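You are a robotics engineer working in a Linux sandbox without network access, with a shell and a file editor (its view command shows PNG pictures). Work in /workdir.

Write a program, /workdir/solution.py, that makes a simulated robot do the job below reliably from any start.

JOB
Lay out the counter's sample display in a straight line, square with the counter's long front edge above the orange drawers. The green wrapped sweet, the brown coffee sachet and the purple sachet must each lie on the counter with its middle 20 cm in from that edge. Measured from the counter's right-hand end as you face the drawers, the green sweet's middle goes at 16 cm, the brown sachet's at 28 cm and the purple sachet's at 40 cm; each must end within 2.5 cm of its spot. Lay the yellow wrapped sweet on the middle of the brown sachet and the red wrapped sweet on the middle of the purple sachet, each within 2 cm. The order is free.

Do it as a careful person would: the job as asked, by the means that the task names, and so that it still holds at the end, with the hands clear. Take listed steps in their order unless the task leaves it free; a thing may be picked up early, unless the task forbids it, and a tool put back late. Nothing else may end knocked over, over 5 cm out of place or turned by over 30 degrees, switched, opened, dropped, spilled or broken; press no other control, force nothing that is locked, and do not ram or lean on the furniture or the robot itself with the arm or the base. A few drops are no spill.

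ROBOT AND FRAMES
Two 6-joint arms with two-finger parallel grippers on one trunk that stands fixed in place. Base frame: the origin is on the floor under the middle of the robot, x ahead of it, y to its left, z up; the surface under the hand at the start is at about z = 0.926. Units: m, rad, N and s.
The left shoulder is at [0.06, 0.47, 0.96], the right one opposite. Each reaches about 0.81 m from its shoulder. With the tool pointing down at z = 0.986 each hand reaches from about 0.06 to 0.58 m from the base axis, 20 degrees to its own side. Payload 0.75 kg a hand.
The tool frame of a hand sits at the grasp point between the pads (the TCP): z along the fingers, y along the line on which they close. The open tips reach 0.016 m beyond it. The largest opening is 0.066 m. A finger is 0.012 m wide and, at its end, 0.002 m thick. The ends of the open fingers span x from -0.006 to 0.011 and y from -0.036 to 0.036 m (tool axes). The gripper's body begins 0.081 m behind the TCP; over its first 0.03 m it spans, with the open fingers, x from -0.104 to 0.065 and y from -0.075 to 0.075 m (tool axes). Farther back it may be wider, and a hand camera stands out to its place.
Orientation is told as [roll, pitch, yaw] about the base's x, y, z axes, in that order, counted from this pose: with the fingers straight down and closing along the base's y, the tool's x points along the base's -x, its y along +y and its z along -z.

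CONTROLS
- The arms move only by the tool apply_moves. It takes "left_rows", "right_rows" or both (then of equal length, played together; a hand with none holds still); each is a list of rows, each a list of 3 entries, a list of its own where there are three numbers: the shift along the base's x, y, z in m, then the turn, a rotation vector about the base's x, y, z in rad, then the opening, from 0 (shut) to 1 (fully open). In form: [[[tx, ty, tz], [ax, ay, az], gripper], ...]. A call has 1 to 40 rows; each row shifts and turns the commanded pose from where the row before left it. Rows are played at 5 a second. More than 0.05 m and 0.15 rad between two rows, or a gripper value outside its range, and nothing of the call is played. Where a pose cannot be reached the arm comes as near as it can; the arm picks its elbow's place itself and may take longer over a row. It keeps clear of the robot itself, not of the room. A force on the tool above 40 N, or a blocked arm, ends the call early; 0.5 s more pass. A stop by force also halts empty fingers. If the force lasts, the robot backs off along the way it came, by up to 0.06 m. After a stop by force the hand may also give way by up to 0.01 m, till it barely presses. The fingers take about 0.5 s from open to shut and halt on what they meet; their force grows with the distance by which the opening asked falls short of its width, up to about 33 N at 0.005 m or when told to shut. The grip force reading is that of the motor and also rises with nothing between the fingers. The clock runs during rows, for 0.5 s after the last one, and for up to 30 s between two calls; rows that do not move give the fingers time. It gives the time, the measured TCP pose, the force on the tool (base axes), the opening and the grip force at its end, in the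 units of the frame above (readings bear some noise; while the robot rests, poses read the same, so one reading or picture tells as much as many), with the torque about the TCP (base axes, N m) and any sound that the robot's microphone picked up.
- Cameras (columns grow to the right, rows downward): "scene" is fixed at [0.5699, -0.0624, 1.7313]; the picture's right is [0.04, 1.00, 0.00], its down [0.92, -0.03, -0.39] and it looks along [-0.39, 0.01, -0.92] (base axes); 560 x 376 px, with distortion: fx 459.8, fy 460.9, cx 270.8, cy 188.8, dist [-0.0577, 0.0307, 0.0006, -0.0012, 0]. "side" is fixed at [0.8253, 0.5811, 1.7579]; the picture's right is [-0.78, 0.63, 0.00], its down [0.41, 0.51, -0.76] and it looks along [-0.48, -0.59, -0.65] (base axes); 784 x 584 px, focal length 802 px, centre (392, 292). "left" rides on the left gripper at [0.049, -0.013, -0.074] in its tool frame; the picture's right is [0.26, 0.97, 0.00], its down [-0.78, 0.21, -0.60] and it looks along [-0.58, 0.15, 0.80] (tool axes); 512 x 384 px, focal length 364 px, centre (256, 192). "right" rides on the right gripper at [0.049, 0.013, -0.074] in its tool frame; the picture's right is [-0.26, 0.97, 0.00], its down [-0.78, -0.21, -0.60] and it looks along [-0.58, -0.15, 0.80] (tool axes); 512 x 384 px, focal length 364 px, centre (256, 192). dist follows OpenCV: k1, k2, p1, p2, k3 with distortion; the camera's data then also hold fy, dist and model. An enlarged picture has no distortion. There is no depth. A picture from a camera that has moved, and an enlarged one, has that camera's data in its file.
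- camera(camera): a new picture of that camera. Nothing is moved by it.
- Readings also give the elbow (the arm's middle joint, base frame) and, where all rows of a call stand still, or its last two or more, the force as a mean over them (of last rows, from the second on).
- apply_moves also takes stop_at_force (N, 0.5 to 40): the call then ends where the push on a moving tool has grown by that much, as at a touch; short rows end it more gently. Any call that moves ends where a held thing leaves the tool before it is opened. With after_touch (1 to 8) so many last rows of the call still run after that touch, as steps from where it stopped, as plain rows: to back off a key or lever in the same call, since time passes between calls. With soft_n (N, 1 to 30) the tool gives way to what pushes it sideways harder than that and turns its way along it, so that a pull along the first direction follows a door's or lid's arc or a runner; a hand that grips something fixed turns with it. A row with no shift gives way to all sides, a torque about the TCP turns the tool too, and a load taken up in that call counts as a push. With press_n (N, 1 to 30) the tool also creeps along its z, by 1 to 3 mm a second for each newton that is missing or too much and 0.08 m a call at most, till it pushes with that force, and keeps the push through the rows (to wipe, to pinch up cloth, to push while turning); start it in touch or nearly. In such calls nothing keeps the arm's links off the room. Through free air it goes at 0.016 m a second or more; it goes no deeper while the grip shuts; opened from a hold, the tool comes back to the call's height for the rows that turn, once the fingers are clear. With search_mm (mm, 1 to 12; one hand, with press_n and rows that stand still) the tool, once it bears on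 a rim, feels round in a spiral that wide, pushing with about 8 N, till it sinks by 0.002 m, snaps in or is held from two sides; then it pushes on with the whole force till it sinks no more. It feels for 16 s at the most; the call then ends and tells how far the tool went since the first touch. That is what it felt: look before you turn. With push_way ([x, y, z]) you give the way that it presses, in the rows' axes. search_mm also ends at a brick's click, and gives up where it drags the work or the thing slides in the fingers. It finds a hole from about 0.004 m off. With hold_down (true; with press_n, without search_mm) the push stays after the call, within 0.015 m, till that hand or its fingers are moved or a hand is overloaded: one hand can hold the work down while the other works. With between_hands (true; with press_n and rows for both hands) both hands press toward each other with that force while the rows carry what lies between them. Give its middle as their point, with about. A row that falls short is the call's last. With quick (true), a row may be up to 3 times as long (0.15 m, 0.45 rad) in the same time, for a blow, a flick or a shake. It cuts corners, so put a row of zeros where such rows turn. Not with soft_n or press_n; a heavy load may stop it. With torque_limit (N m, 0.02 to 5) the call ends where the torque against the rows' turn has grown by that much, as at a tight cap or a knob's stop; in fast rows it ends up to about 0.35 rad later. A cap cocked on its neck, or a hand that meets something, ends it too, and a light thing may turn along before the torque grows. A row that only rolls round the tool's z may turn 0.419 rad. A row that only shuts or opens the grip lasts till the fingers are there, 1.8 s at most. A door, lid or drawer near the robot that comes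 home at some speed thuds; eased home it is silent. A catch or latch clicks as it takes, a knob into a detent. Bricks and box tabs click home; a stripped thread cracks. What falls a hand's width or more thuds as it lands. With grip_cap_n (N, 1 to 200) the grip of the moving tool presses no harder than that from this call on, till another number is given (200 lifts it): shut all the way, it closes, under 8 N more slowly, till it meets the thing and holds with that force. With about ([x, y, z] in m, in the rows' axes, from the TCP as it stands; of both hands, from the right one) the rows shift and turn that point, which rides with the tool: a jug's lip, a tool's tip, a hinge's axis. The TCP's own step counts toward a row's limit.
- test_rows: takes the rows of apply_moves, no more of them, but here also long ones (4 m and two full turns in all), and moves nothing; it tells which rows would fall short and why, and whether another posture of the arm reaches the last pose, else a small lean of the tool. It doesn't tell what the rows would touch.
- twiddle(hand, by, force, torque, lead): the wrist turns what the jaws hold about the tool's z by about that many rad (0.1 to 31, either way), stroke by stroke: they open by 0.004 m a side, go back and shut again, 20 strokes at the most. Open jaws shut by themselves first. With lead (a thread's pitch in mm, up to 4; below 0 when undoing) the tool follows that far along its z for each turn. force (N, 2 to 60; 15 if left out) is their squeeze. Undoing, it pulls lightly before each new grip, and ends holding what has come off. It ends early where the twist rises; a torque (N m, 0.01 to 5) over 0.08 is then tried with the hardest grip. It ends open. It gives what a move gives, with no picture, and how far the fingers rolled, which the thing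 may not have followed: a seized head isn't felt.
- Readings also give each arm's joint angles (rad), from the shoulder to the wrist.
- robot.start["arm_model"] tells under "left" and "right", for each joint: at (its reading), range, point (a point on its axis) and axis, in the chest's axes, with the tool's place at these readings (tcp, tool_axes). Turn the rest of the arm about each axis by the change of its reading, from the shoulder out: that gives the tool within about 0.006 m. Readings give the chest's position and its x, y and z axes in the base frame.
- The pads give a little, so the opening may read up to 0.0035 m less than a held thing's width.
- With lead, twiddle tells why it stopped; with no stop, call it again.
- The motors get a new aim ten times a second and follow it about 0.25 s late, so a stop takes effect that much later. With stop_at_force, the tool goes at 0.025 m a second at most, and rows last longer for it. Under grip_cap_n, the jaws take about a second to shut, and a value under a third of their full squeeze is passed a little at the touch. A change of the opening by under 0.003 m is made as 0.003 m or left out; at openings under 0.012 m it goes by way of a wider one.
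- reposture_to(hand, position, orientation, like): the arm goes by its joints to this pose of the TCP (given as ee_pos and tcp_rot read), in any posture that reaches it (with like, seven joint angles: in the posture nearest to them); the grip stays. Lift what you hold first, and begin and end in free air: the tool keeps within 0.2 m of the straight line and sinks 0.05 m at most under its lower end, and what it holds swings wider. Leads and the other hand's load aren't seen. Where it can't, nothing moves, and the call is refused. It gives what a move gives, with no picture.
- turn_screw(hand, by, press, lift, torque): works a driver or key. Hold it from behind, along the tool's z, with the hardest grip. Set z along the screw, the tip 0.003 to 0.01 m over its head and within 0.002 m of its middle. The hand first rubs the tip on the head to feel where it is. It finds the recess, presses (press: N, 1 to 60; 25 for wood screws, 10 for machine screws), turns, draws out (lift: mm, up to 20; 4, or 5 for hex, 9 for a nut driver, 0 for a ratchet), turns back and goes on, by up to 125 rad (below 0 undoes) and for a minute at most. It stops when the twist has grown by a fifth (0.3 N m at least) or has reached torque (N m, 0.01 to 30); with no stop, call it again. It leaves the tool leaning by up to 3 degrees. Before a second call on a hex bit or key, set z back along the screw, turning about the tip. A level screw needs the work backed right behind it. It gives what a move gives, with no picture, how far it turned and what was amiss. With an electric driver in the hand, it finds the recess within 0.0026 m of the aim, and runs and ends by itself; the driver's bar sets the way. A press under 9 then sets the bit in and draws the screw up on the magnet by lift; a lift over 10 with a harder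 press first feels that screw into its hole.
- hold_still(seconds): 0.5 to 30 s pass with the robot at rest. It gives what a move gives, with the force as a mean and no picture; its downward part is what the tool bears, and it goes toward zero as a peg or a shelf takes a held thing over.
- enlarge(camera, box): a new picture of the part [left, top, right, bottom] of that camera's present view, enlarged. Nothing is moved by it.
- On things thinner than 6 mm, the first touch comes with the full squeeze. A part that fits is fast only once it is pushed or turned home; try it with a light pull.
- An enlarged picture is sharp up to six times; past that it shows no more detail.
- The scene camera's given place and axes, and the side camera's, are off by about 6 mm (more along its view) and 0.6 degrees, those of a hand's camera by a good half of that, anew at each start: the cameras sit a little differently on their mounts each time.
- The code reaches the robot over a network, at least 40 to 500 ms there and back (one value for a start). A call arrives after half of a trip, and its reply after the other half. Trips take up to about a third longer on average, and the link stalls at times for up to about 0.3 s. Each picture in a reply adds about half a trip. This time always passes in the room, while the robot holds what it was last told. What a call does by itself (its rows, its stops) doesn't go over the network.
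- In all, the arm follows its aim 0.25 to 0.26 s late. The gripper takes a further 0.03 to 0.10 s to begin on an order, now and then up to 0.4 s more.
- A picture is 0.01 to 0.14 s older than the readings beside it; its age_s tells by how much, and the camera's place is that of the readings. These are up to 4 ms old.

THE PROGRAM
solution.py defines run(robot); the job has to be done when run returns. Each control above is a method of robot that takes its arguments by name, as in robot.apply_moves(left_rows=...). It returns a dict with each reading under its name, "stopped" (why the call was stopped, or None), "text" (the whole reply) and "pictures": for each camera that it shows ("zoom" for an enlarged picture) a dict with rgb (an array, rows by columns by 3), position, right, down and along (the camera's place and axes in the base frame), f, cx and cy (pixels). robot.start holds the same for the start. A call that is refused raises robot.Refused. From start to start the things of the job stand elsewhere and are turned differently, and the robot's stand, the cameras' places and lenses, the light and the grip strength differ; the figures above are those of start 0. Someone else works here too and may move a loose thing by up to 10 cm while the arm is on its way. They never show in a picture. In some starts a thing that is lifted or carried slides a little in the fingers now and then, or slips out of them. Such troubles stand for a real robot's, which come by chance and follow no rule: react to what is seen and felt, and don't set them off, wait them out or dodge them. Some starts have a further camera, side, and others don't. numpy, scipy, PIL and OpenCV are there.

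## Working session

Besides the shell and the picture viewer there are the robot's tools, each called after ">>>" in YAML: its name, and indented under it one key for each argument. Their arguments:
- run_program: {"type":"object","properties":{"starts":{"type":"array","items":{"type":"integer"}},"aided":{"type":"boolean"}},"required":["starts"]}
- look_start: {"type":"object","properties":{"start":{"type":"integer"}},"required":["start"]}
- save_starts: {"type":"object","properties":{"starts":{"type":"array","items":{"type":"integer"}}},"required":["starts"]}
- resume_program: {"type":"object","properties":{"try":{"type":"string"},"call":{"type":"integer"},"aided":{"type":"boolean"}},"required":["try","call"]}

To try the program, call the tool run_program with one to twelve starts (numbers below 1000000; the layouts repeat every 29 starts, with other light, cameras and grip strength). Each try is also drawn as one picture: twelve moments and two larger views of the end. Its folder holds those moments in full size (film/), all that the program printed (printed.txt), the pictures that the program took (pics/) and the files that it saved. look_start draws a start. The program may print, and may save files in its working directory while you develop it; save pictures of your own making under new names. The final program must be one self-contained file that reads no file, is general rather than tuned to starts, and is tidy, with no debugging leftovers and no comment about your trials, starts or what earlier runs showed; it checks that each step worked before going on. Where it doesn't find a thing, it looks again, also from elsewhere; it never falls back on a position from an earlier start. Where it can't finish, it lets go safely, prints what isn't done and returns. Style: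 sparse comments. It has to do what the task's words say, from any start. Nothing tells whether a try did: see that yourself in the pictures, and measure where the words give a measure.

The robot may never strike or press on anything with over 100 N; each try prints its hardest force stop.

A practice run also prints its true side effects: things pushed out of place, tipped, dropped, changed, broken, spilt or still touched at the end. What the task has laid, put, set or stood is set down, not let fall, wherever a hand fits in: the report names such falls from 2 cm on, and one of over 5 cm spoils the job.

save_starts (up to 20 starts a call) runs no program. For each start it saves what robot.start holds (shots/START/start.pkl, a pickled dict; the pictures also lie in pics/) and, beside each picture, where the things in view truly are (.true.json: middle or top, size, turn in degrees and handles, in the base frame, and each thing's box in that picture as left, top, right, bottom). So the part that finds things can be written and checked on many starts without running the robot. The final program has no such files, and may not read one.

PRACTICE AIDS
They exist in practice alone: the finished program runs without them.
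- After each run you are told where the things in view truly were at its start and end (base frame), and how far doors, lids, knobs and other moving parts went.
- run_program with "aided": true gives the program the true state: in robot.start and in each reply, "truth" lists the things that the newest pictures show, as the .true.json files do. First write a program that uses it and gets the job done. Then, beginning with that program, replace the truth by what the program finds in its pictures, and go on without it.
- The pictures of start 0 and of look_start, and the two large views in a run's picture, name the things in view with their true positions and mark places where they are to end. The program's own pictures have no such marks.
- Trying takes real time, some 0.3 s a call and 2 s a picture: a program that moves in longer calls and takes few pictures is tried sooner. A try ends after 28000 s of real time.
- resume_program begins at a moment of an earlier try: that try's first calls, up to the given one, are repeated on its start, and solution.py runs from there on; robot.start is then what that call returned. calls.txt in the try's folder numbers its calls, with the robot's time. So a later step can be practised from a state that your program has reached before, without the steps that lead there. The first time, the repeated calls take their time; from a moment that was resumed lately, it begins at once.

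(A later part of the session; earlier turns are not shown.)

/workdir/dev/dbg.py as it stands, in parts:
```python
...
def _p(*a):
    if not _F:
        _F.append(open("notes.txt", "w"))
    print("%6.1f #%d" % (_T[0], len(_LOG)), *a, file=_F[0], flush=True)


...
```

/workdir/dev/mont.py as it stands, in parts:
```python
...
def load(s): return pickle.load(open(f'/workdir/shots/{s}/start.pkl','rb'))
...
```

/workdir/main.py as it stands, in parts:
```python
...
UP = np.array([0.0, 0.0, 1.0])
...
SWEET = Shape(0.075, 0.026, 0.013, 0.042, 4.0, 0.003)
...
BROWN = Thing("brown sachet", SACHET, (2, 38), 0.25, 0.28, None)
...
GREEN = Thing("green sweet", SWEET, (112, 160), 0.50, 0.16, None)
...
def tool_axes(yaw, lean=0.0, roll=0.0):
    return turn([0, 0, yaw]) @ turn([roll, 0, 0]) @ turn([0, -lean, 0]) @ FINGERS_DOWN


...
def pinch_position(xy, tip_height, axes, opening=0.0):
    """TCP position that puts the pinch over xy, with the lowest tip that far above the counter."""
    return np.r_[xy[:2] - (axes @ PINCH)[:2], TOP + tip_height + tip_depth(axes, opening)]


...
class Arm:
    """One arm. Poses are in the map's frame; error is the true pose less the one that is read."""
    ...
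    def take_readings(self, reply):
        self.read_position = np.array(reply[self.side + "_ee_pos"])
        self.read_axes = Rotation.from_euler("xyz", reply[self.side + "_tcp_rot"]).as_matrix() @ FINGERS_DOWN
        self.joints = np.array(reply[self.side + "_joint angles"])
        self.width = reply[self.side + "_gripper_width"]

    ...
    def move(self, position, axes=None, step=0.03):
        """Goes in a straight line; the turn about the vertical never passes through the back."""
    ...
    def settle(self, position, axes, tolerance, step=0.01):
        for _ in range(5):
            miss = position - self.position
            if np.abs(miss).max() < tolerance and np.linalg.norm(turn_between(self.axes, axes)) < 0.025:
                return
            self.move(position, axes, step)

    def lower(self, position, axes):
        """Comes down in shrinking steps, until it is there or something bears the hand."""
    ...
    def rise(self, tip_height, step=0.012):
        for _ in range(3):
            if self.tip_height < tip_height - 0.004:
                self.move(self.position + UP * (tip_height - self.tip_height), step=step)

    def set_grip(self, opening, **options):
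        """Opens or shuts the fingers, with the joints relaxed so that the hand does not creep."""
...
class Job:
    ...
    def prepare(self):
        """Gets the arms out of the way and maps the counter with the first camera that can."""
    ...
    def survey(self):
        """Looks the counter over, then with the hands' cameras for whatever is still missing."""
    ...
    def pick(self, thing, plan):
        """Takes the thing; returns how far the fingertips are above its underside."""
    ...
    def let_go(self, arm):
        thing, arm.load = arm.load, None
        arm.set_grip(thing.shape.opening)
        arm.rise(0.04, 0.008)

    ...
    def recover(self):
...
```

>>> run_program:
  starts: [118,89,94,99,120]

```text
start 118: the program ran to its end; ended at 369 s after 223 calls; force stops 0; side effects: none; picture: runs/015_start118/film.png
truly, at the start (base frame, m): coffee sachet middle [0.294, 0.064, 0.93], turned -90.0 degrees; ube powder sachet middle [0.432, 0.182, 0.93], turned -90.0 degrees; wrapped polvoron middle [0.268, -0.12, 0.932], turned -90.0 degrees; wrapped polvoron middle [0.27, -0.238, 0.932], turned -90.0 degrees; wrapped polvoron middle [0.399, -0.277, 0.932], turned -90.0 degrees; calamansi middle [0.577, -0.116, 0.943], turned -137.0 degrees; calamansi middle [0.583, -0.075, 0.943], turned 57.0 degrees; calamansi middle [0.576, -0.015, 0.943], turned -75.0 degrees; calamansi middle [0.598, -0.041, 0.943], turned -124.0 degrees; calamansi middle [0.594, 0.017, 0.943], turned 105.0 degrees; calamansi middle [0.616, -0.079, 0.943], turned -139.0 degrees; calamansi middle [0.606, 0.048, 0.943], turned 157.0 degrees; calamansi middle [0.631, -0.109, 0.943], turned -4.0 degrees; calamansi middle [0.613, -0.012, 0.943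], turned -169.0 degrees; calamansi middle [0.631, -0.049, 0.943], turned -59.0 degrees; calamansi middle [0.633, 0.071, 0.943], turned 60.0 degrees
truly, at the end (base frame, m): coffee sachet middle [0.43, -0.071, 0.93], turned -90.0 degrees; ube powder sachet middle [0.429, 0.05, 0.93], turned -90.0 degrees; wrapped polvoron middle [0.43, -0.19, 0.932], turned 1.0 degrees; wrapped polvoron middle [0.429, -0.066, 0.941], turned -91.0 degrees; wrapped polvoron middle [0.428, 0.052, 0.941], turned -91.0 degrees; halo-halo glass middle [0.58, 0.65, 0.992], turned -90.0 degrees; ice cube middle [0.61, 0.496, 0.953], turned -90.0 degrees; ice bowl middle [0.61, 0.48, 0.955], turned -90.0 degrees; ice cube middle [0.61, 0.464, 0.953], turned -90.0 degrees
Looking again: the brown sachet is not where it was
The display is laid out.

start 89: the program ran to its end; ended at 296 s after 178 calls; force stops 0; side effects: none; picture: runs/015_start89/film.png
truly, at the start (base frame, m): coffee sachet middle [0.294, 0.064, 0.93], turned -90.0 degrees; ube powder sachet middle [0.432, 0.182, 0.93], turned -90.0 degrees; wrapped polvoron middle [0.268, -0.12, 0.932], turned -90.0 degrees; wrapped polvoron middle [0.27, -0.238, 0.932], turned -90.0 degrees; wrapped polvoron middle [0.399, -0.277, 0.932], turned -90.0 degrees; calamansi middle [0.577, -0.116, 0.943], turned -137.0 degrees; calamansi middle [0.583, -0.075, 0.943], turned 57.0 degrees; calamansi middle [0.576, -0.015, 0.943], turned -75.0 degrees; calamansi middle [0.594, 0.017, 0.943], turned 105.0 degrees; calamansi middle [0.631, -0.109, 0.943], turned -4.0 degrees; calamansi middle [0.616, -0.079, 0.943], turned -139.0 degrees; calamansi middle [0.606, 0.048, 0.943], turned 157.0 degrees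; calamansi middle [0.598, -0.041, 0.943], turned -124.0 degrees; mango middle [0.67, -0.26, 0.952], turned -10.0 degrees; calamansi middle [0.613, -0.011, 0.943], turned -169.0 degrees; calamansi middle [0.664, -0.124, 0.943], turned 139.0 degrees
truly, at the end (base frame, m): coffee sachet middle [0.43, -0.074, 0.93], turned -89.0 degrees; ube powder sachet middle [0.428, 0.047, 0.93], turned -91.0 degrees; wrapped polvoron middle [0.429, -0.192, 0.932], turned -2.0 degrees; wrapped polvoron middle [0.428, -0.071, 0.941], turned -99.0 degrees; wrapped polvoron middle [0.427, 0.048, 0.941], turned -90.0 degrees; halo-halo glass middle [0.58, 0.65, 0.992], turned -90.0 degrees; ice cube middle [0.61, 0.497, 0.953], turned -90.0 degrees; ice bowl middle [0.61, 0.48, 0.955], turned -90.0 degrees; ice cube middle [0.61, 0.464, 0.953], turned -90.0 degrees
Looking again: the purple sachet is not where it was
The display is laid out.

start 94: the program ran to its end; ended at 365 s after 242 calls; force stops 0; side effects: none; picture: runs/015_start94/film.png
truly, at the start (base frame, m): coffee sachet middle [0.351, 0.015, 0.93], turned -90.0 degrees; ube powder sachet middle [0.285, 0.173, 0.93], turned -90.0 degrees; wrapped polvoron middle [0.276, -0.042, 0.932], turned -90.0 degrees; wrapped polvoron middle [0.362, -0.179, 0.932], turned -90.0 degrees; wrapped polvoron middle [0.269, -0.298, 0.932], turned -90.0 degrees; calamansi middle [0.576, -0.015, 0.943], turned -75.0 degrees; calamansi middle [0.594, 0.017, 0.943], turned 105.0 degrees; calamansi middle [0.606, 0.048, 0.943], turned 157.0 degrees; calamansi middle [0.583, -0.075, 0.943], turned 57.0 degrees; calamansi middle [0.598, -0.041, 0.943], turned -124.0 degrees; calamansi middle [0.577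, -0.116, 0.943], turned -137.0 degrees; calamansi middle [0.613, -0.011, 0.943], turned -169.0 degrees; calamansi middle [0.633, 0.071, 0.943], turned 60.0 degrees; calamansi middle [0.631, 0.018, 0.943], turned -125.0 degrees; calamansi middle [0.616, -0.079, 0.943], turned -139.0 degrees; calamansi middle [0.631, -0.049, 0.943], turned -59.0 degrees
truly, at the end (base frame, m): coffee sachet middle [0.43, -0.072, 0.93], turned -90.0 degrees; ube powder sachet middle [0.43, 0.05, 0.93], turned -90.0 degrees; wrapped polvoron middle [0.428, -0.19, 0.932], turned 1.0 degrees; wrapped polvoron middle [0.431, -0.072, 0.941], turned 0.0 degrees; wrapped polvoron middle [0.43, 0.052, 0.941], turned -91.0 degrees; ice cube middle [0.61, 0.497, 0.953], turned -90.0 degrees; ice bowl middle [0.61, 0.48, 0.955], turned -90.0 degrees; ice cube middle [0.61, 0.464, 0.953], turned -90.0 degrees
The display is laid out.

start 99: the program ran to its end; ended at 282 s after 170 calls; force stops 0; side effects: none; picture: runs/015_start99/film.png
truly, at the start (base frame, m): coffee sachet middle [0.349, 0.0, 0.93], turned -90.0 degrees; ube powder sachet middle [0.393, 0.122, 0.93], turned -90.0 degrees; wrapped polvoron middle [0.361, -0.178, 0.932], turned -90.0 degrees; wrapped polvoron middle [0.279, -0.166, 0.932], turned -90.0 degrees; wrapped polvoron middle [0.469, -0.301, 0.932], turned -90.0 degrees; calamansi middle [0.576, -0.015, 0.943], turned -75.0 degrees; calamansi middle [0.577, -0.116, 0.943], turned -137.0 degrees; calamansi middle [0.594, 0.017, 0.943], turned 105.0 degrees; calamansi middle [0.606, 0.048, 0.943], turned 157.0 degrees; calamansi middle [0.583, -0.075, 0.943], turned 57.0 degrees; calamansi middle [0.598, -0.041, 0.943],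 turned -124.0 degrees; calamansi middle [0.613, -0.012, 0.943], turned -169.0 degrees; calamansi middle [0.633, 0.071, 0.943], turned 60.0 degrees; mango middle [0.67, -0.26, 0.952], turned -10.0 degrees; calamansi middle [0.631, 0.018, 0.943], turned -125.0 degrees; calamansi middle [0.631, -0.109, 0.943], turned -4.0 degrees
truly, at the end (base frame, m): coffee sachet middle [0.431, -0.067, 0.93], turned -90.0 degrees; ube powder sachet middle [0.43, 0.054, 0.93], turned -90.0 degrees; wrapped polvoron middle [0.432, -0.189, 0.932], turned 1.0 degrees; wrapped polvoron middle [0.432, -0.072, 0.941], turned -90.0 degrees; wrapped polvoron middle [0.431, 0.055, 0.941], turned -89.0 degrees
The display is laid out.

start 120: the program ran to its end; ended at 274 s after 188 calls; force stops 0; side effects: none; picture: runs/015_start120/film.png
truly, at the start (base frame, m): coffee sachet middle [0.362, 0.038, 0.93], turned -90.0 degrees; ube powder sachet middle [0.281, 0.239, 0.93], turned -90.0 degrees; wrapped polvoron middle [0.254, -0.058, 0.932], turned -90.0 degrees; wrapped polvoron middle [0.253, -0.165, 0.932], turned -90.0 degrees; wrapped polvoron middle [0.317, -0.254, 0.932], turned -90.0 degrees; calamansi middle [0.577, -0.116, 0.943], turned -137.0 degrees; calamansi middle [0.583, -0.075, 0.943], turned 57.0 degrees; calamansi middle [0.576, -0.015, 0.943], turned -75.0 degrees; calamansi middle [0.598, -0.041, 0.943], turned -124.0 degrees; calamansi middle [0.616, -0.079, 0.943], turned -139.0 degrees; calamansi middle [0.631, -0.109, 0.943], turned -4.0 degrees; calamansi middle [0.594, 0.017, 0.943], turned 105.0 degrees; calamansi middle [0.606, 0.048, 0.943], turned 157.0 degrees; calamansi middle [0.613, -0.012, 0.943], turned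 -169.0 degrees; calamansi middle [0.631, -0.049, 0.943], turned -59.0 degrees; plastic basket middle [0.64, -0.03, 0.96], turned -90.0 degrees
truly, at the end (base frame, m): coffee sachet middle [0.428, -0.085, 0.93], turned -88.0 degrees; ube powder sachet middle [0.426, 0.045, 0.93], turned -89.0 degrees; wrapped polvoron middle [0.425, -0.192, 0.932], turned 0.0 degrees; wrapped polvoron middle [0.427, -0.085, 0.941], turned 2.0 degrees; wrapped polvoron middle [0.424, 0.046, 0.941], turned -91.0 degrees; ice cube middle [0.61, 0.496, 0.953], turned -90.0 degrees; ice bowl middle [0.61, 0.48, 0.955], turned -90.0 degrees; ice cube middle [0.61, 0.464, 0.953], turned -90.0 degrees
The display is laid out.
```

```bash
cd /workdir && cat > dev/side.py <<'E'


def _work(self):
    self.prepare()
    T, B = GREEN, BROWN
    flat = 0
    for n, (dx, h) in enumerate([(-0.054, 0.024), (-0.052, 0.03), (-0.05, 0.024), (-0.054, 0.034), (-0.052, 0.024), (-0.049, 0.03), (-0.055, 0.028)] * 2):
        try:
            goal = np.r_[self.poses[B][:2] + [dx, 0], np.pi / 2]
            plan = self.plan(T, self.poses[T], np.r_[goal[:2], 0])
            arm = plan.arm
            _p("MOVE test", dx, h, "from x to y")
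            g = self.pick(T, plan._replace(lean=0.0))
            if flat:
                self.let_go(arm)
                print("picked after laying flat")
                return
            axes = tool_axes(np.pi / 2 * np.sign(plan.pick_yaw), 0, 0)
            arm.rise(h + g, 0.008)
            arm.settle(pinch_position(goal, h + g, axes), axes, 0.002)
            self.let_go(arm)
        except Setback as e:
            print(e)
            flat += "side" in str(e)
            self.recover()
        self.survey()
        if n > 7:
            return


Job.work = _work
E
cat main.py dev/dbg.py dev/side.py > solution.py
```

```text
(no output)
```

>>> run_program:
  starts: [94,99]

```text
start 94: the program ran to its end; ended at 272 s after 181 calls; force stops 0; side effects: none; picture: runs/016_start94/film.png
truly, at the start (base frame, m): coffee sachet middle [0.351, 0.015, 0.93], turned -90.0 degrees; ube powder sachet middle [0.285, 0.173, 0.93], turned -90.0 degrees; wrapped polvoron middle [0.276, -0.042, 0.932], turned -90.0 degrees; wrapped polvoron middle [0.362, -0.179, 0.932], turned -90.0 degrees; wrapped polvoron middle [0.269, -0.298, 0.932], turned -90.0 degrees; calamansi middle [0.576, -0.015, 0.943], turned -75.0 degrees; calamansi middle [0.594, 0.017, 0.943], turned 105.0 degrees; calamansi middle [0.606, 0.048, 0.943], turned 157.0 degrees; calamansi middle [0.583, -0.075, 0.943], turned 57.0 degrees; calamansi middle [0.598, -0.041, 0.943], turned -124.0 degrees; calamansi middle [0.577, -0.116, 0.943], turned -137.0 degrees; calamansi middle [0.613, -0.011, 0.943], turned -169.0 degrees; calamansi middle [0.633, 0.071, 0.943], turned 60.0 degrees; calamansi middle [0.631, 0.018, 0.943], turned -125.0 degrees; calamansi middle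 [0.616, -0.079, 0.943], turned -139.0 degrees; calamansi middle [0.631, -0.049, 0.943], turned -59.0 degrees
truly, at the end (base frame, m): coffee sachet middle [0.349, 0.014, 0.93], turned -91.0 degrees; ube powder sachet middle [0.285, 0.173, 0.93], turned -90.0 degrees; wrapped polvoron middle [0.295, 0.017, 0.932], turned -91.0 degrees; wrapped polvoron middle [0.362, -0.179, 0.932], turned -90.0 degrees; wrapped polvoron middle [0.269, -0.298, 0.932], turned -90.0 degrees; ice cube middle [0.61, 0.497, 0.953], turned -90.0 degrees; ice bowl middle [0.61, 0.48, 0.955], turned -90.0 degrees; ice cube middle [0.61, 0.464, 0.953], turned -90.0 degrees
the fingers do not get down beside the green sweet
the fingers do not get down beside the green sweet
the fingers do not get down beside the green sweet
the fingers do not get down beside the green sweet
the fingers do not get down beside the green sweet
the fingers do not get down beside the green sweet
the fingers do not get down beside the green sweet
Not done: brown sachet, purple sachet, green sweet, red sweet, yellow sweet

start 99: the program ran to its end; ended at 286 s after 181 calls; force stops 0; side effects: none; picture: runs/016_start99/film.png
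truly, at the start (base frame, m): coffee sachet middle [0.349, 0.0, 0.93], turned -90.0 degrees; ube powder sachet middle [0.393, 0.122, 0.93], turned -90.0 degrees; wrapped polvoron middle [0.361, -0.178, 0.932], turned -90.0 degrees; wrapped polvoron middle [0.279, -0.166, 0.932], turned -90.0 degrees; wrapped polvoron middle [0.469, -0.301, 0.932], turned -90.0 degrees; calamansi middle [0.576, -0.015, 0.943], turned -75.0 degrees; calamansi middle [0.577, -0.116, 0.943], turned -137.0 degrees; calamansi middle [0.594, 0.017, 0.943], turned 105.0 degrees; calamansi middle [0.606, 0.048, 0.943], turned 157.0 degrees; calamansi middle [0.583, -0.075, 0.943], turned 57.0 degrees; calamansi middle [0.598, -0.041, 0.943], turned -124.0 degrees; calamansi middle [0.613, -0.012, 0.943], turned -169.0 degrees; calamansi middle [0.633, 0.071, 0.943], turned 60.0 degrees; mango middle [0.67, -0.26, 0.952], turned -10.0 degrees; calamansi middle [0.631, 0.018, 0.943], turned -125.0 degrees; calamansi middle [0.631, -0.109, 0.943], turned -4.0 degrees
truly, at the end (base frame, m): coffee sachet middle [0.38, -0.09, 0.93], turned -92.0 degrees; ube powder sachet middle [0.393, 0.122, 0.93], turned -90.0 degrees; wrapped polvoron middle [0.327, -0.09, 0.938], turned -93.0 degrees; wrapped polvoron middle [0.279, -0.166, 0.932], turned -89.0 degrees; wrapped polvoron middle [0.469, -0.301, 0.932], turned -90.0 degrees
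the green sweet stood on its side
the fingers do not get down beside the green sweet
the fingers do not get down beside the green sweet
the fingers do not get down beside the green sweet
the fingers do not get down beside the green sweet
the fingers do not get down beside the green sweet
Not done: brown sachet, purple sachet, green sweet, red sweet, yellow sweet
```

```bash
cd /workdir; grep -E "MOVE|SETBACK|SURVEY| grip " runs/016_start99/notes.txt | cut -c1-150 | head -40; grep -B12 -A3 "on its side" runs/016_start99/notes.txt | cut -c1-170
```

```text
  19.6 #13 SURVEY b(118.5 345.5 -0) p(162.5 466.5 0) g(129.5 168.5 90) r(237.1 45.6 89) y(48.5 179.5 90)
  19.6 #13 MOVE test -0.054 0.024 from x to y
  46.6 #25   grip (0.0,) {'grip_cap_n': 4.0} r tip 0.8 w 24.6 F [-0.2 -0.5  0.3] g 5.5
  55.6 #29   grip (0.042,) {} r tip 26.1 w 41.5 F [-2.9 -5.  -3.4] g 0.1
  68.8 #36 SURVEY b(146.8 253.5 -2) p(161.5 466.5 -0) g(50.1 344.9 -84) r(237.0 46.4 89) y(48.5 179.5 90)
  68.8 #36 MOVE test -0.052 0.03 from x to y
  88.5 #47   grip (0.0,) {'grip_cap_n': 4.0} r tip 1.0 w 24.8 F [-1.9 -3.9  0. ] g 3.9
  95.7 #51   grip (0.042,) {} r tip 34.6 w 41.7 F [-3.7 -3.4 -4.9] g 0.1
 101.6 #57 SURVEY b(146.9 253.5 -2) p(161.5 466.5 -0) g(77.6 242.0 86) r(237.0 46.4 89) y(48.0 179.6 89)
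 101.6 #57 MOVE test -0.05 0.024 from x to y
 121.7 #69   grip (0.0,) {'grip_cap_n': 4.0} r tip 2.3 w 24.8 F [2.3 5.3 1.4] g 4.5
 127.5 #73   grip (0.042,) {} r tip 25.6 w 41.7 F [ 2.5  2.5 -0.2] g 0.0
 133.7 #79 SURVEY b(147.0 253.5 -2) p(161.5 466.5 -0) g(77.8 256.1 86) r(237.0 46.4 89) y(48.0 179.6 89)
 133.7 #79 MOVE test -0.054 0.034 from x to y
 154.6 #91   grip (0.0,) {'grip_cap_n': 4.0} r tip 3.7 w 12.3 F [3.  3.7 0.6] g 3.7
 157.2 #93   grip (0.042,) {} r tip 3.5 w 42.3 F [ 1.1  1.6 -0.1] g 0.0
 160.9 #95 SETBACK the green sweet stood on its side
 166.3 #100 SURVEY b(148.4 253.4 -2) p(161.5 466.5 -0) g(94.5 255.5 86) r(237.0 46.4 89) y(47.5 179.5 90)
 166.3 #100 MOVE test -0.052 0.024 from x to y
 183.1 #110 SETBACK the fingers do not get down beside the green sweet
 189.8 #116 SURVEY b(149.2 255.2 -2) p(161.5 466.5 -0) g(94.5 255.5 86) r(237.0 46.4 89) y(47.5 179.5 90)
 189.8 #116 MOVE test -0.049 0.03 from x to y
 208.1 #127 SETBACK the fingers do not get down beside the green sweet
 213.7 #132 SURVEY b(150.1 256.6 -2) p(161.5 466.5 -0) g(94.5 255.5 86) r(237.0 46.4 89) y(47.5 180.5 90)
 213.7 #132 MOVE test -0.055 0.028 from x to y
 230.6 #142 SETBACK the fingers do not get down beside the green sweet
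 237.4 #148 SURVEY b(150.5 257.2 -2) p(161.5 466.5 -0) g(94.5 255.5 86) r(237.0 46.4 89) y(47.9 179.6 89)
 237.4 #148 MOVE test -0.054 0.024 from x to y
 253.9 #158 SETBACK the fingers do not get down beside the green sweet
 260.6 #164 SURVEY b(150.7 256.5 -2) p(161.5 466.5 -0) g(94.5 255.5 86) r(237.0 46.5 89) y(48.0 179.6 89)
 260.6 #164 MOVE test -0.052 0.03 from x to y
 278.4 #175 SETBACK the fingers do not get down beside the green sweet
 285.1 #181 SURVEY b(150.7 257.1 -2) p(161.5 466.5 -0) g(94.5 255.5 86) r(237.0 46.4 89) y(48.0 179.6 89)
 143.2 #83   look True [ 7.6 -3.  -3.7] [-3.5 -4.6 -0.1] tip 40.2
 143.2 #83   find g(311.0 -97.4 87)
 145.2 #84   move [311.1 -97.  963. ] miss [-1.2  0.6  0.4] [ 0.1  0.2 -0.1] r tip 21.3 w 34.8 F [10.5 17.1  2.2] g 0.1
 145.2 #85   look True [ 7.6 -3.1 -3.9] [-3.6 -4.4  0.3] tip 21.1
 145.2 #85   find g(310.6 -98.4 88)
 146.9 #86   move [310.7 -97.  958. ] miss [-0.2 -0.6  0.6] [-0.   0.1  0.3] r tip 16.6 w 34.8 F [ 9.5 11.9  3. ] g 0.0
 148.2 #87   move [310.7 -97.  949.8] miss [ 0.5  0.3 -1.9] [-0.1 -0.1  0.2] r tip 5.9 w 34.8 F [2.3 2.5 6.9] g 0.3
 149.3 #88   move [310.7 -97.  945.6] miss [ 0.4  1.4 -0.1] [ 0.2  0.1 -0.1] r tip 3.5 w 34.8 F [1.8 3.4 5.8] g 0.0
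 154.6 #91   grip (0.0,) {'grip_cap_n': 4.0} r tip 3.7 w 12.3 F [3.  3.7 0.6] g 3.7
 157.2 #93   grip (0.042,) {} r tip 3.5 w 42.3 F [ 1.1  1.6 -0.1] g 0.0
 158.6 #94   move [311.4 -95.5 960.1] miss [ 0.3  0.2 -0.6]  r tip 17.4 w 42.3 F [-1.5 -0.9 -8.5] g 0.1
 160.9 #95   move [344.7 -96.5 959.5] miss [ 0.3 -0.  -0.9]  r tip 16.5 w 42.3 F [-12.3 -14.8  -6.1] g 0.1
 160.9 #95 SETBACK the green sweet stood on its side
 162.8 #96   move [ 345.   -96.6 1012.1] miss [ 0.4 -1.3  1.3]  r tip 71.3 w 42.3 F [ 0.5  0.6 -7.1] g 0.0
 166.3 #97   move [ 240. -560. 1116.] miss [ 0.6 -2.9 -2.8] [-0.7 -0.9 -0.6] r tip 170.7 w 66.0 F [ -6.7   4.4 -10.8] g 0.2
 166.3 #100 SURVEY b(148.4 253.4 -2) p(161.5 466.5 -0) g(94.5 255.5 86) r(237.0 46.4 89) y(47.5 179.5 90)
```

```bash
cd /workdir && sed -n 88,93p runs/016_start99/calls.txt | cut -c1-140; cat > dev/mkflat.py <<'E'
import pickle,sys,base64,numpy as np
st,L=pickle.load(open('/workdir/runs/016_start99/log.pkl','rb'))
st={k:v for k,v in st.items() if k!='pictures'}|{'pictures':{s:dict(st['pictures'][s],rgb=[[[0,0,0]]]) for s in('left','right')}}
blob=base64.b64encode(pickle.dumps(st,2)).decode()
open('/workdir/solution.py','w').write(open('/workdir/main.py').read()+f'''
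import pickle,base64
class P:
    def __init__(s,r): s.r=r; s.start=pickle.loads(base64.b64decode("{blob}"))
    def __getattr__(s,n): return getattr(s.r,n)
def run(robot):
    arm=Arm(P(robot),'right'); arm.take_readings(robot.start); arm.opening=0.0
    arm.error=np.r_[0.0076,-0.0031,-0.0039,np.radians([-3.6,-4.4,0.3])]
    floor=0.0
    def say(t): print(t,'tip %.1f w %.1f'%(1000*arm.tip_height,1000*arm.width),(arm.position*1000).round(1))
    say('start'); way=np.array([-1.0,0,0])
'''+open(sys.argv[1]).read()+"    arm.rise(0.07)\n")
E
cat > dev/f1.txt <<'E'
    foot, axes = arm.position - UP * arm.tip_height, arm.axes
    arm.set_grip(SWEET.width)
    arm.rise(floor + 0.04); say('up')
    arm.set_grip(0.004)
    arm.lower(foot + UP * (floor + SWEET.width - 0.001), axes); say('on top')
    arm.move(foot + UP * (floor + SWEET.width - 0.003) + 0.025 * way, axes, 0.004); say('dragged')
E
python3 dev/mkflat.py dev/f1.txt
```

```text
88 149.3 s apply_moves
89 150.4 s apply_moves
90 153.3 s apply_moves
91 154.6 s apply_moves
92 155.8 s apply_moves
93 157.2 s apply_moves
```

>>> resume_program:
  try: "016_start99"
  call: 91

```text
start 99: the program ran to its end; ended at 169 s after 9 calls; force stops 0; side effects: none; picture: runs/017_start99/film.png
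truly, at the start (base frame, m): coffee sachet middle [0.349, 0.0, 0.93], turned -90.0 degrees; ube powder sachet middle [0.393, 0.122, 0.93], turned -90.0 degrees; wrapped polvoron middle [0.361, -0.178, 0.932], turned -90.0 degrees; wrapped polvoron middle [0.279, -0.166, 0.932], turned -90.0 degrees; wrapped polvoron middle [0.469, -0.301, 0.932], turned -90.0 degrees; calamansi middle [0.576, -0.015, 0.943], turned -75.0 degrees; calamansi middle [0.577, -0.116, 0.943], turned -137.0 degrees; calamansi middle [0.594, 0.017, 0.943], turned 105.0 degrees; calamansi middle [0.606, 0.048, 0.943], turned 157.0 degrees; calamansi middle [0.583, -0.075, 0.943], turned 57.0 degrees; calamansi middle [0.598, -0.041, 0.943], turned -124.0 degrees; calamansi middle [0.613, -0.012, 0.943], turned -169.0 degrees; calamansi middle [0.633, 0.071, 0.943], turned 60.0 degrees; mango middle [0.67, -0.26, 0.952], turned -10.0 degrees; calamansi middle [0.631, 0.018, 0.943], turned -125.0 degrees; calamansi middle [0.631, -0.109, 0.943], turned -4.0 degrees
truly, at the end (base frame, m): coffee sachet middle [0.378, -0.093, 0.93], turned -91.0 degrees; ube powder sachet middle [0.393, 0.122, 0.93], turned -90.0 degrees; wrapped polvoron middle [0.308, -0.089, 0.938], turned -92.0 degrees; wrapped polvoron middle [0.279, -0.166, 0.932], turned -89.0 degrees; wrapped polvoron middle [0.469, -0.301, 0.932], turned -90.0 degrees; calamansi middle [0.577, -0.116, 0.943], turned -137.0 degrees; calamansi middle [0.583, -0.075, 0.943], turned 57.0 degrees; calamansi middle [0.576, -0.015, 0.943], turned -75.0 degrees; calamansi middle [0.598, -0.041, 0.943], turned -124.0 degrees; calamansi middle [0.594, 0.017, 0.943], turned 105.0 degrees; calamansi middle [0.616, -0.079, 0.943], turned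 -139.0 degrees; calamansi middle [0.613, -0.012, 0.943], turned -169.0 degrees; calamansi middle [0.631, -0.109, 0.943], turned -4.0 degrees; calamansi middle [0.631, -0.049, 0.943], turned -59.0 degrees; calamansi middle [0.606, 0.048, 0.943], turned 157.0 degrees; plastic basket middle [0.64, -0.03, 0.96], turned -90.0 degrees
start tip 3.6 w 12.3 [311.4 -95.5 945.6]
up tip 39.9 w 26.2 [311.3 -95.8 982. ]
on top tip 25.1 w 4.6 [311.4 -96.3 967.1]
dragged tip 23.3 w 4.6 [285.7 -95.  965.3]
```

```bash
cd /workdir && wc -l main.py && sed -n 1,330p main.py
```

```text
988 main.py
"""Lays out the sample display on the counter.

The scene camera gives a top view of the counter: its corner, the five things and a map of
the stone's speckle. Matching a hand camera's picture to that map tells where the fingers
truly are. One thing is moved at a time, and the counter is looked over after each move.
"""
import itertools
from collections import namedtuple

import cv2
import numpy as np
from scipy.ndimage import map_coordinates
from scipy.optimize import least_squares, minimize
from scipy.spatial.transform import Rotation

TOP = 0.926
EDGE_ROUNDING = 0.003
SLAB_THICKNESS = 0.04
CELL = 0.001
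MAP_ORIGIN = np.array([0.08, -0.62])
MAP_SHAPE = (620, 1240)

UP = np.array([0.0, 0.0, 1.0])
FINGERS_DOWN = np.diag([-1.0, 1.0, -1.0])
FULL_OPENING = 0.066
STILL = (np.zeros(3), np.zeros(3))
PINCH = np.array([0.003, 0.0, 0.012])
TIP_CORNERS = np.array(list(itertools.product((-0.003, 0.009), (-0.5, 0.5), (0.016,))))
BODY_CORNERS = np.array(list(itertools.product((-0.104, -0.02, 0.07), (-0.075, 0.0, 0.075), (-0.075,))))
CLUTTER_HEIGHT = 0.088

# A soft joint sags and sticks by an angle that grows with the lever of the hand's weight.
SAG_PER_LEVER = 0.05
PLAY_PER_LEVER = 0.03
PLAY_UNLOADED = np.array([0.002, 0.006, 0.002, 0.0005, 0.004, 0.004, 0.002])

Shape = namedtuple("Shape", "length width height opening grip_force tip_height")
SACHET = Shape(0.088, 0.056, 0.009, 0.066, 5.0, 0.0022)
SWEET = Shape(0.075, 0.026, 0.013, 0.042, 4.0, 0.003)

Thing = namedtuple("Thing", "name shape hues saturation from_end base")
BROWN = Thing("brown sachet", SACHET, (2, 38), 0.25, 0.28, None)
PURPLE = Thing("purple sachet", SACHET, (240, 295), 0.28, 0.40, None)
GREEN = Thing("green sweet", SWEET, (112, 160), 0.50, 0.16, None)
RED = Thing("red sweet", SWEET, (-22, 9), 0.48, None, PURPLE)
YELLOW = Thing("yellow sweet", SWEET, (33, 60), 0.55, None, BROWN)
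THINGS = (BROWN, PURPLE, GREEN, RED, YELLOW)
FROM_FRONT = 0.20
MOST_TRIES = 10

Plan = namedtuple("Plan", "cost arm pick_yaw lean roll goal")


class Setback(Exception):
    """A step did not work; the counter has to be looked over again."""


# Geometry

def turn(rotvec):
    return Rotation.from_rotvec(rotvec).as_matrix()


def turn_between(start, end):
    return Rotation.from_matrix(end @ start.T).as_rotvec()


def heading(yaw):
    return np.array([np.cos(yaw), np.sin(yaw)])


def axis_angle(angle):
    return (angle + np.pi / 2) % np.pi - np.pi / 2


def tool_axes(yaw, lean=0.0, roll=0.0):
    return turn([0, 0, yaw]) @ turn([roll, 0, 0]) @ turn([0, -lean, 0]) @ FINGERS_DOWN


def tip_depth(axes, opening):
    """How far the lowest corner of the fingertips lies below the TCP."""
    return -(TIP_CORNERS * [1, opening, 1] @ axes[2]).min()


def pinch_position(xy, tip_height, axes, opening=0.0):
    """TCP position that puts the pinch over xy, with the lowest tip that far above the counter."""
    return np.r_[xy[:2] - (axes @ PINCH)[:2], TOP + tip_height + tip_depth(axes, opening)]


def overlap(pose_a, size_a, pose_b, size_b):
    boxes = [((1000 * p[0], 1000 * p[1]), (1000 * s[0], 1000 * s[1]), np.degrees(p[2]))
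             for p, s in ((pose_a, size_a), (pose_b, size_b))]
    return cv2.rotatedRectangleIntersection(*boxes)[0] != cv2.INTERSECT_NONE


def finger_outline(side, opening, length):
    """Outline of a finger near its end in tool axes, as a hand's camera sees it."""
    y = opening / 2
    return np.array([[0.0082 + 0.21 * length, side * (y + 0.0023 + 0.39 * length), 0.016 - length],
                     [0.0082, side * (y + 0.0023), 0.016],
                     [0.0082, side * y, 0.016],
                     [-0.002, side * y, 0.016],
                     [-0.002 - 0.15 * length, side * y, 0.016 - length]])


# Pictures

def blur(image, sigma):
    return cv2.GaussianBlur(image.astype(np.float32), (0, 0), sigma)


def shrink(mask, size):
    return cv2.erode(mask.astype(np.uint8), np.ones((size, size), np.uint8)) > 0


def grow(mask, size):
    return cv2.dilate(mask.astype(np.uint8), np.ones((size, size), np.uint8)) > 0


def sample(image, cells):
    return map_coordinates(image, np.moveaxis(cells, -1, 0), order=1)


class Window:
    """A rectangle of map cells; rows run along x, columns along y."""

    def __init__(self, middle=None, half=None):
        low, high = np.zeros(2, int), np.array(MAP_SHAPE)
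        if middle is not None:
            low = np.clip((middle[:2] - half - MAP_ORIGIN) / CELL, 0, high - 64).astype(int)
            high = np.clip((middle[:2] + half - MAP_ORIGIN) / CELL, low + 64, high).astype(int)
        self.low = low
        self.origin = MAP_ORIGIN + CELL * low
        self.xy = self.origin + CELL * np.moveaxis(np.indices(high - low), 0, -1)

    def cells(self, xy):
        return (xy - self.origin) / CELL

    def points(self, z):
        return np.dstack([self.xy, np.full(self.xy.shape[:2], z)])


class View:
    """A picture with its camera; clear marks the pixels that no finger hides."""

    def __init__(self, picture):
        self.f = picture["f"]
        self.centre = np.array([picture["cx"], picture["cy"]]) - 0.5
        self.position = np.array(picture["position"], float)
        self.axes = np.array([picture["right"], picture["down"], picture["along"]], float)
        self.rgb = np.asarray(picture["rgb"], np.float32)
        if picture.get("dist") is not None:
            cx, cy = self.centre
            lens = np.array([[self.f, 0, cx], [0, picture.get("fy", self.f), cy], [0, 0, 1]])
            ideal = np.array([[self.f, 0, cx], [0, self.f, cy], [0, 0, 1]])
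            self.rgb = cv2.undistort(self.rgb, lens, np.array(picture["dist"], float), None, ideal)
        self.clear = np.ones(self.rgb.shape[:2], np.float32)

    def pixels(self, points):
        local = (points - self.position) @ self.axes.T
        return self.centre + self.f * local[..., :2] / np.maximum(local[..., 2:], 1e-3)

    def ground(self, pixels, z=TOP):
        rays = self.axes[2] + ((pixels - self.centre) / self.f) @ self.axes[:2]
        return self.position + rays * (z - self.position[2]) / np.minimum(rays[..., 2:], -0.05)

    def from_above(self, window, z=TOP):
        """The picture laid onto a level plane, and which cells of it are seen."""
        points = window.points(z)
        pixels = self.pixels(points).astype(np.float32)
        rgb = cv2.remap(blur(self.rgb, 0.6), pixels, None, cv2.INTER_LINEAR)
        seen = cv2.remap(self.clear, pixels, None, cv2.INTER_LINEAR) > 0.99
        rays = points - self.position
        return rgb, seen & (np.hypot(rays[..., 0], rays[..., 1]) < -2.4 * rays[..., 2])


def is_stone(rgb):
    smooth = blur(rgb, 1.2)
    high, low = smooth.max(2), smooth.min(2)
    return (high - low < 0.3 * high + 6) & (high < 200)


def speckle(rgb, usable):
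    weight = usable.astype(np.float32)

    def local_mean(image, sigma):
        return blur(image * weight, sigma) / (blur(weight, sigma) + 1e-4)

    grey = np.log(rgb.mean(2) + 10)
    detail = (local_mean(grey, 0.8) - local_mean(grey, 5)) * weight
    return (detail / np.sqrt(local_mean(detail ** 2, 6) + 1e-5)).clip(-2.5, 2.5)


def balanced_hsv(rgb, usable):
    """Hue, saturation and value with the counter's stone as grey of value 1."""
    stone = usable & is_stone(rgb)
    grey = np.median(rgb[stone], 0) + 1 if stone.sum() > 500 else np.full(3, 45.0)
    return cv2.cvtColor((rgb / grey).astype(np.float32), cv2.COLOR_RGB2HSV)


def likeness(hsv, thing):
    low, high = thing.hues
    off_hue = np.abs((hsv[..., 0] - (low + high) / 2 + 180) % 360 - 180)
    return ((((high - low) / 2 - off_hue) / 4 + 0.5).clip(0, 1)
            * ((hsv[..., 1] - thing.saturation) / 0.16 + 0.5).clip(0, 1)
            * ((hsv[..., 2] - 0.55) / 0.4).clip(0, 1)).astype(np.float32)


def beyond_outline(shape, along, across):
    """How far points lie outside a thing's coloured outline."""
    along, across = np.abs(along), np.abs(across)
    if shape is SACHET:
        return np.maximum(along - 0.0402, across - 0.0286 - 0.9 * along ** 2)
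    body = (np.hypot(along / 0.018, across / 0.0135) - 1) * 0.0145
    twists = np.maximum(along - 0.037, across - 0.002 - 0.25 * (along - 0.02).clip(0))
    return np.minimum(body, twists)


def stencil(beyond):
    """1 on a band inside the outline and -1 on one outside; the middle may be printed on or covered."""
    return ((-0.010 < beyond) & (beyond < 0)).astype(np.float32) - ((0 <= beyond) & (beyond < 0.007))


def fit_outline(shape, colour, seen, window):
    """Pose (x, y, yaw of the long axis) of the outline that fits the colour best, or None."""
    evidence = (colour - 0.15) * seen
    coarse = blur(evidence, 1.5)[::2, ::2]
    u, v = 2 * CELL * (np.indices((61, 61)) - 30)
    best, pose = -np.inf, None
    for yaw in np.radians(np.arange(-90, 90, 10)):
        c, s = heading(yaw)
        kernel = stencil(beyond_outline(shape, c * u + s * v, c * v - s * u))
        score = cv2.filter2D(coarse, -1, kernel, borderType=cv2.BORDER_CONSTANT)
        i, j = np.unravel_index(score.argmax(), score.shape)
        if score[i, j] > best:
            best, pose = score[i, j], np.r_[window.xy[2 * i, 2 * j], yaw]

    u, v = CELL * (np.indices((100, 80)).reshape(2, -1) - [[49.5], [39.5]])
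    beyond = beyond_outline(shape, u, v)
    u, v, beyond = np.array([u, v, beyond])[:, stencil(beyond) != 0]

    def under(image, pose):
        c, s = heading(pose[2])
        return sample(image, window.cells(pose[:2] + np.c_[c * u - s * v, s * u + c * v]))

    fine, sign = blur(evidence, 1.0), stencil(beyond)
    simplex = pose + np.r_[np.zeros((1, 3)), np.diag([0.002, 0.002, 0.08])]
    pose = minimize(lambda p: -under(fine, p) @ sign, pose, method="Nelder-Mead",
                    options={"initial_simplex": simplex, "xatol": 2e-4, "fatol": 0.5}).x
    visible, shown = under(seen.astype(np.float32), pose) > 0.5, under(colour, pose)
    inside, around = beyond < -0.001, beyond > 0.003
    if visible[inside].mean() < 0.4 or visible[around].mean() < 0.2:
        return None
    if shown[visible & inside].mean() - shown[visible & around].mean() < 0.45:
        return None
    return np.r_[pose[:2], axis_angle(pose[2])]


def match_patches(reference, image, usable, window, half, reach):
    """Places in the image, where their speckle lies in the reference, and how well it fits."""
    margin = half + reach
    reference = np.pad(reference, margin)
    image = np.pad(image, half)
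    cover = cv2.blur(usable.astype(np.float32), (2 * half + 1,) * 2, borderType=cv2.BORDER_CONSTANT)
    found = []
    for i, j in 10 * np.argwhere(cover[::10, ::10] > 0.55):
        row, column = window.low + (i, j)
        score = cv2.matchTemplate(reference[row:row + 2 * margin + 1, column:column + 2 * margin + 1],
                                  image[i:i + 2 * half + 1, j:j + 2 * half + 1], cv2.TM_CCORR)
        a, b = np.unravel_index(score.argmax(), score.shape)
        if min(a, b) > 0 and max(a, b) < 2 * reach:
            peaks = np.array([score[a - 1:a + 2, b], score[a, b - 1:b + 2]])
            shift = np.array([a, b]) - reach + (peaks @ [1, 0, -1]) / (2 * (peaks @ [1, -2, 1]) - 1e-6)
            found.append([*window.xy[i, j], *(window.xy[i, j] + CELL * shift), score[a, b] / (2 * half + 1) ** 2])
    found = np.array(found).reshape(-1, 5)
    return found[:, :2], found[:, 2:4], found[:, 4]


# The counter

def enlarged_tiles(robot, camera, rows, columns):
    whole = View(robot.start["pictures"][camera])
    size = whole.rgb.shape[1::-1]
    xs, ys = np.linspace(0.17, 0.63, rows + 1), np.linspace(-0.48, 0.52, columns + 1)
    views = []
    for i, j in itertools.product(range(rows), range(columns)):
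        corners = itertools.product(xs[i:i + 2] + [-0.015, 0.015], ys[j:j + 2] + [-0.015, 0.015], [TOP])
        pixels = whole.pixels(np.array(list(corners)))
        low, high = pixels.min(0).clip(0, size), pixels.max(0).clip(0, size)
        if (high - low).min() > 20:
            reply = robot.enlarge(camera=camera, box=[int(v) for v in (*low, *high)])
            views.append(View(reply["pictures"]["zoom"]))
    return views


def blend(layers, masks):
    weight = sum(mask.astype(np.float32) for mask in masks)
    return sum(layer * mask for layer, mask in zip(layers, masks)) / np.maximum(weight, 1), weight > 0


def overhang(camera, yaw, offset):
    """How far the slab's outline lies outside an edge, seen from a camera that may look onto the slab's side."""
    slant = (offset - camera[:2] @ heading(yaw)) / (camera[2] - TOP)
    return max(SLAB_THICKNESS * slant, -EDGE_ROUNDING)


def find_corner(tops, window, camera):
    """The counter's front right corner and the yaw of the way in from its front edge, or None."""
    masks = [shrink(seen, 9) for _, seen in tops]
    slopes = [np.array([np.gradient(blur(np.log(rgb[..., c] + 12), 1.3)) for c in range(3)]) for rgb, _ in tops]
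    slope, seen = blend(slopes, masks)
    seen = seen.astype(np.float32)

    def lines(yaw, inward, sideways):
        u, v = np.meshgrid(inward, sideways, indexing="ij")
        c, s = heading(yaw)
        return window.cells(np.dstack([c * u - s * v, s * u + c * v]))

    # The right-hand end: a long step from the bright floor to the dark stone.
    darkening = (-slope[:, 1].mean(0)).clip(0, 0.2)
    sideways, yaws = np.arange(-0.52, -0.08, CELL), np.radians(np.arange(-15, 15.1, 0.25))
    votes = np.array([sample(darkening, lines(yaw, np.arange(0.26, 0.56, 0.004), sideways)).mean(0) for yaw in yaws])
    k, j = np.unravel_index(blur(votes, 1.0).argmax(), votes.shape)
    if votes[k, j] < 0.04:
        return None
    end_yaw, end = yaws[k], sideways[j]

    # The front edge: the innermost line that runs on for most of the way from that end.
    inward, yaws = np.arange(0.14, 0.42, CELL), end_yaw + np.radians(np.arange(-2, 2.1, 0.2))
    support = []
```

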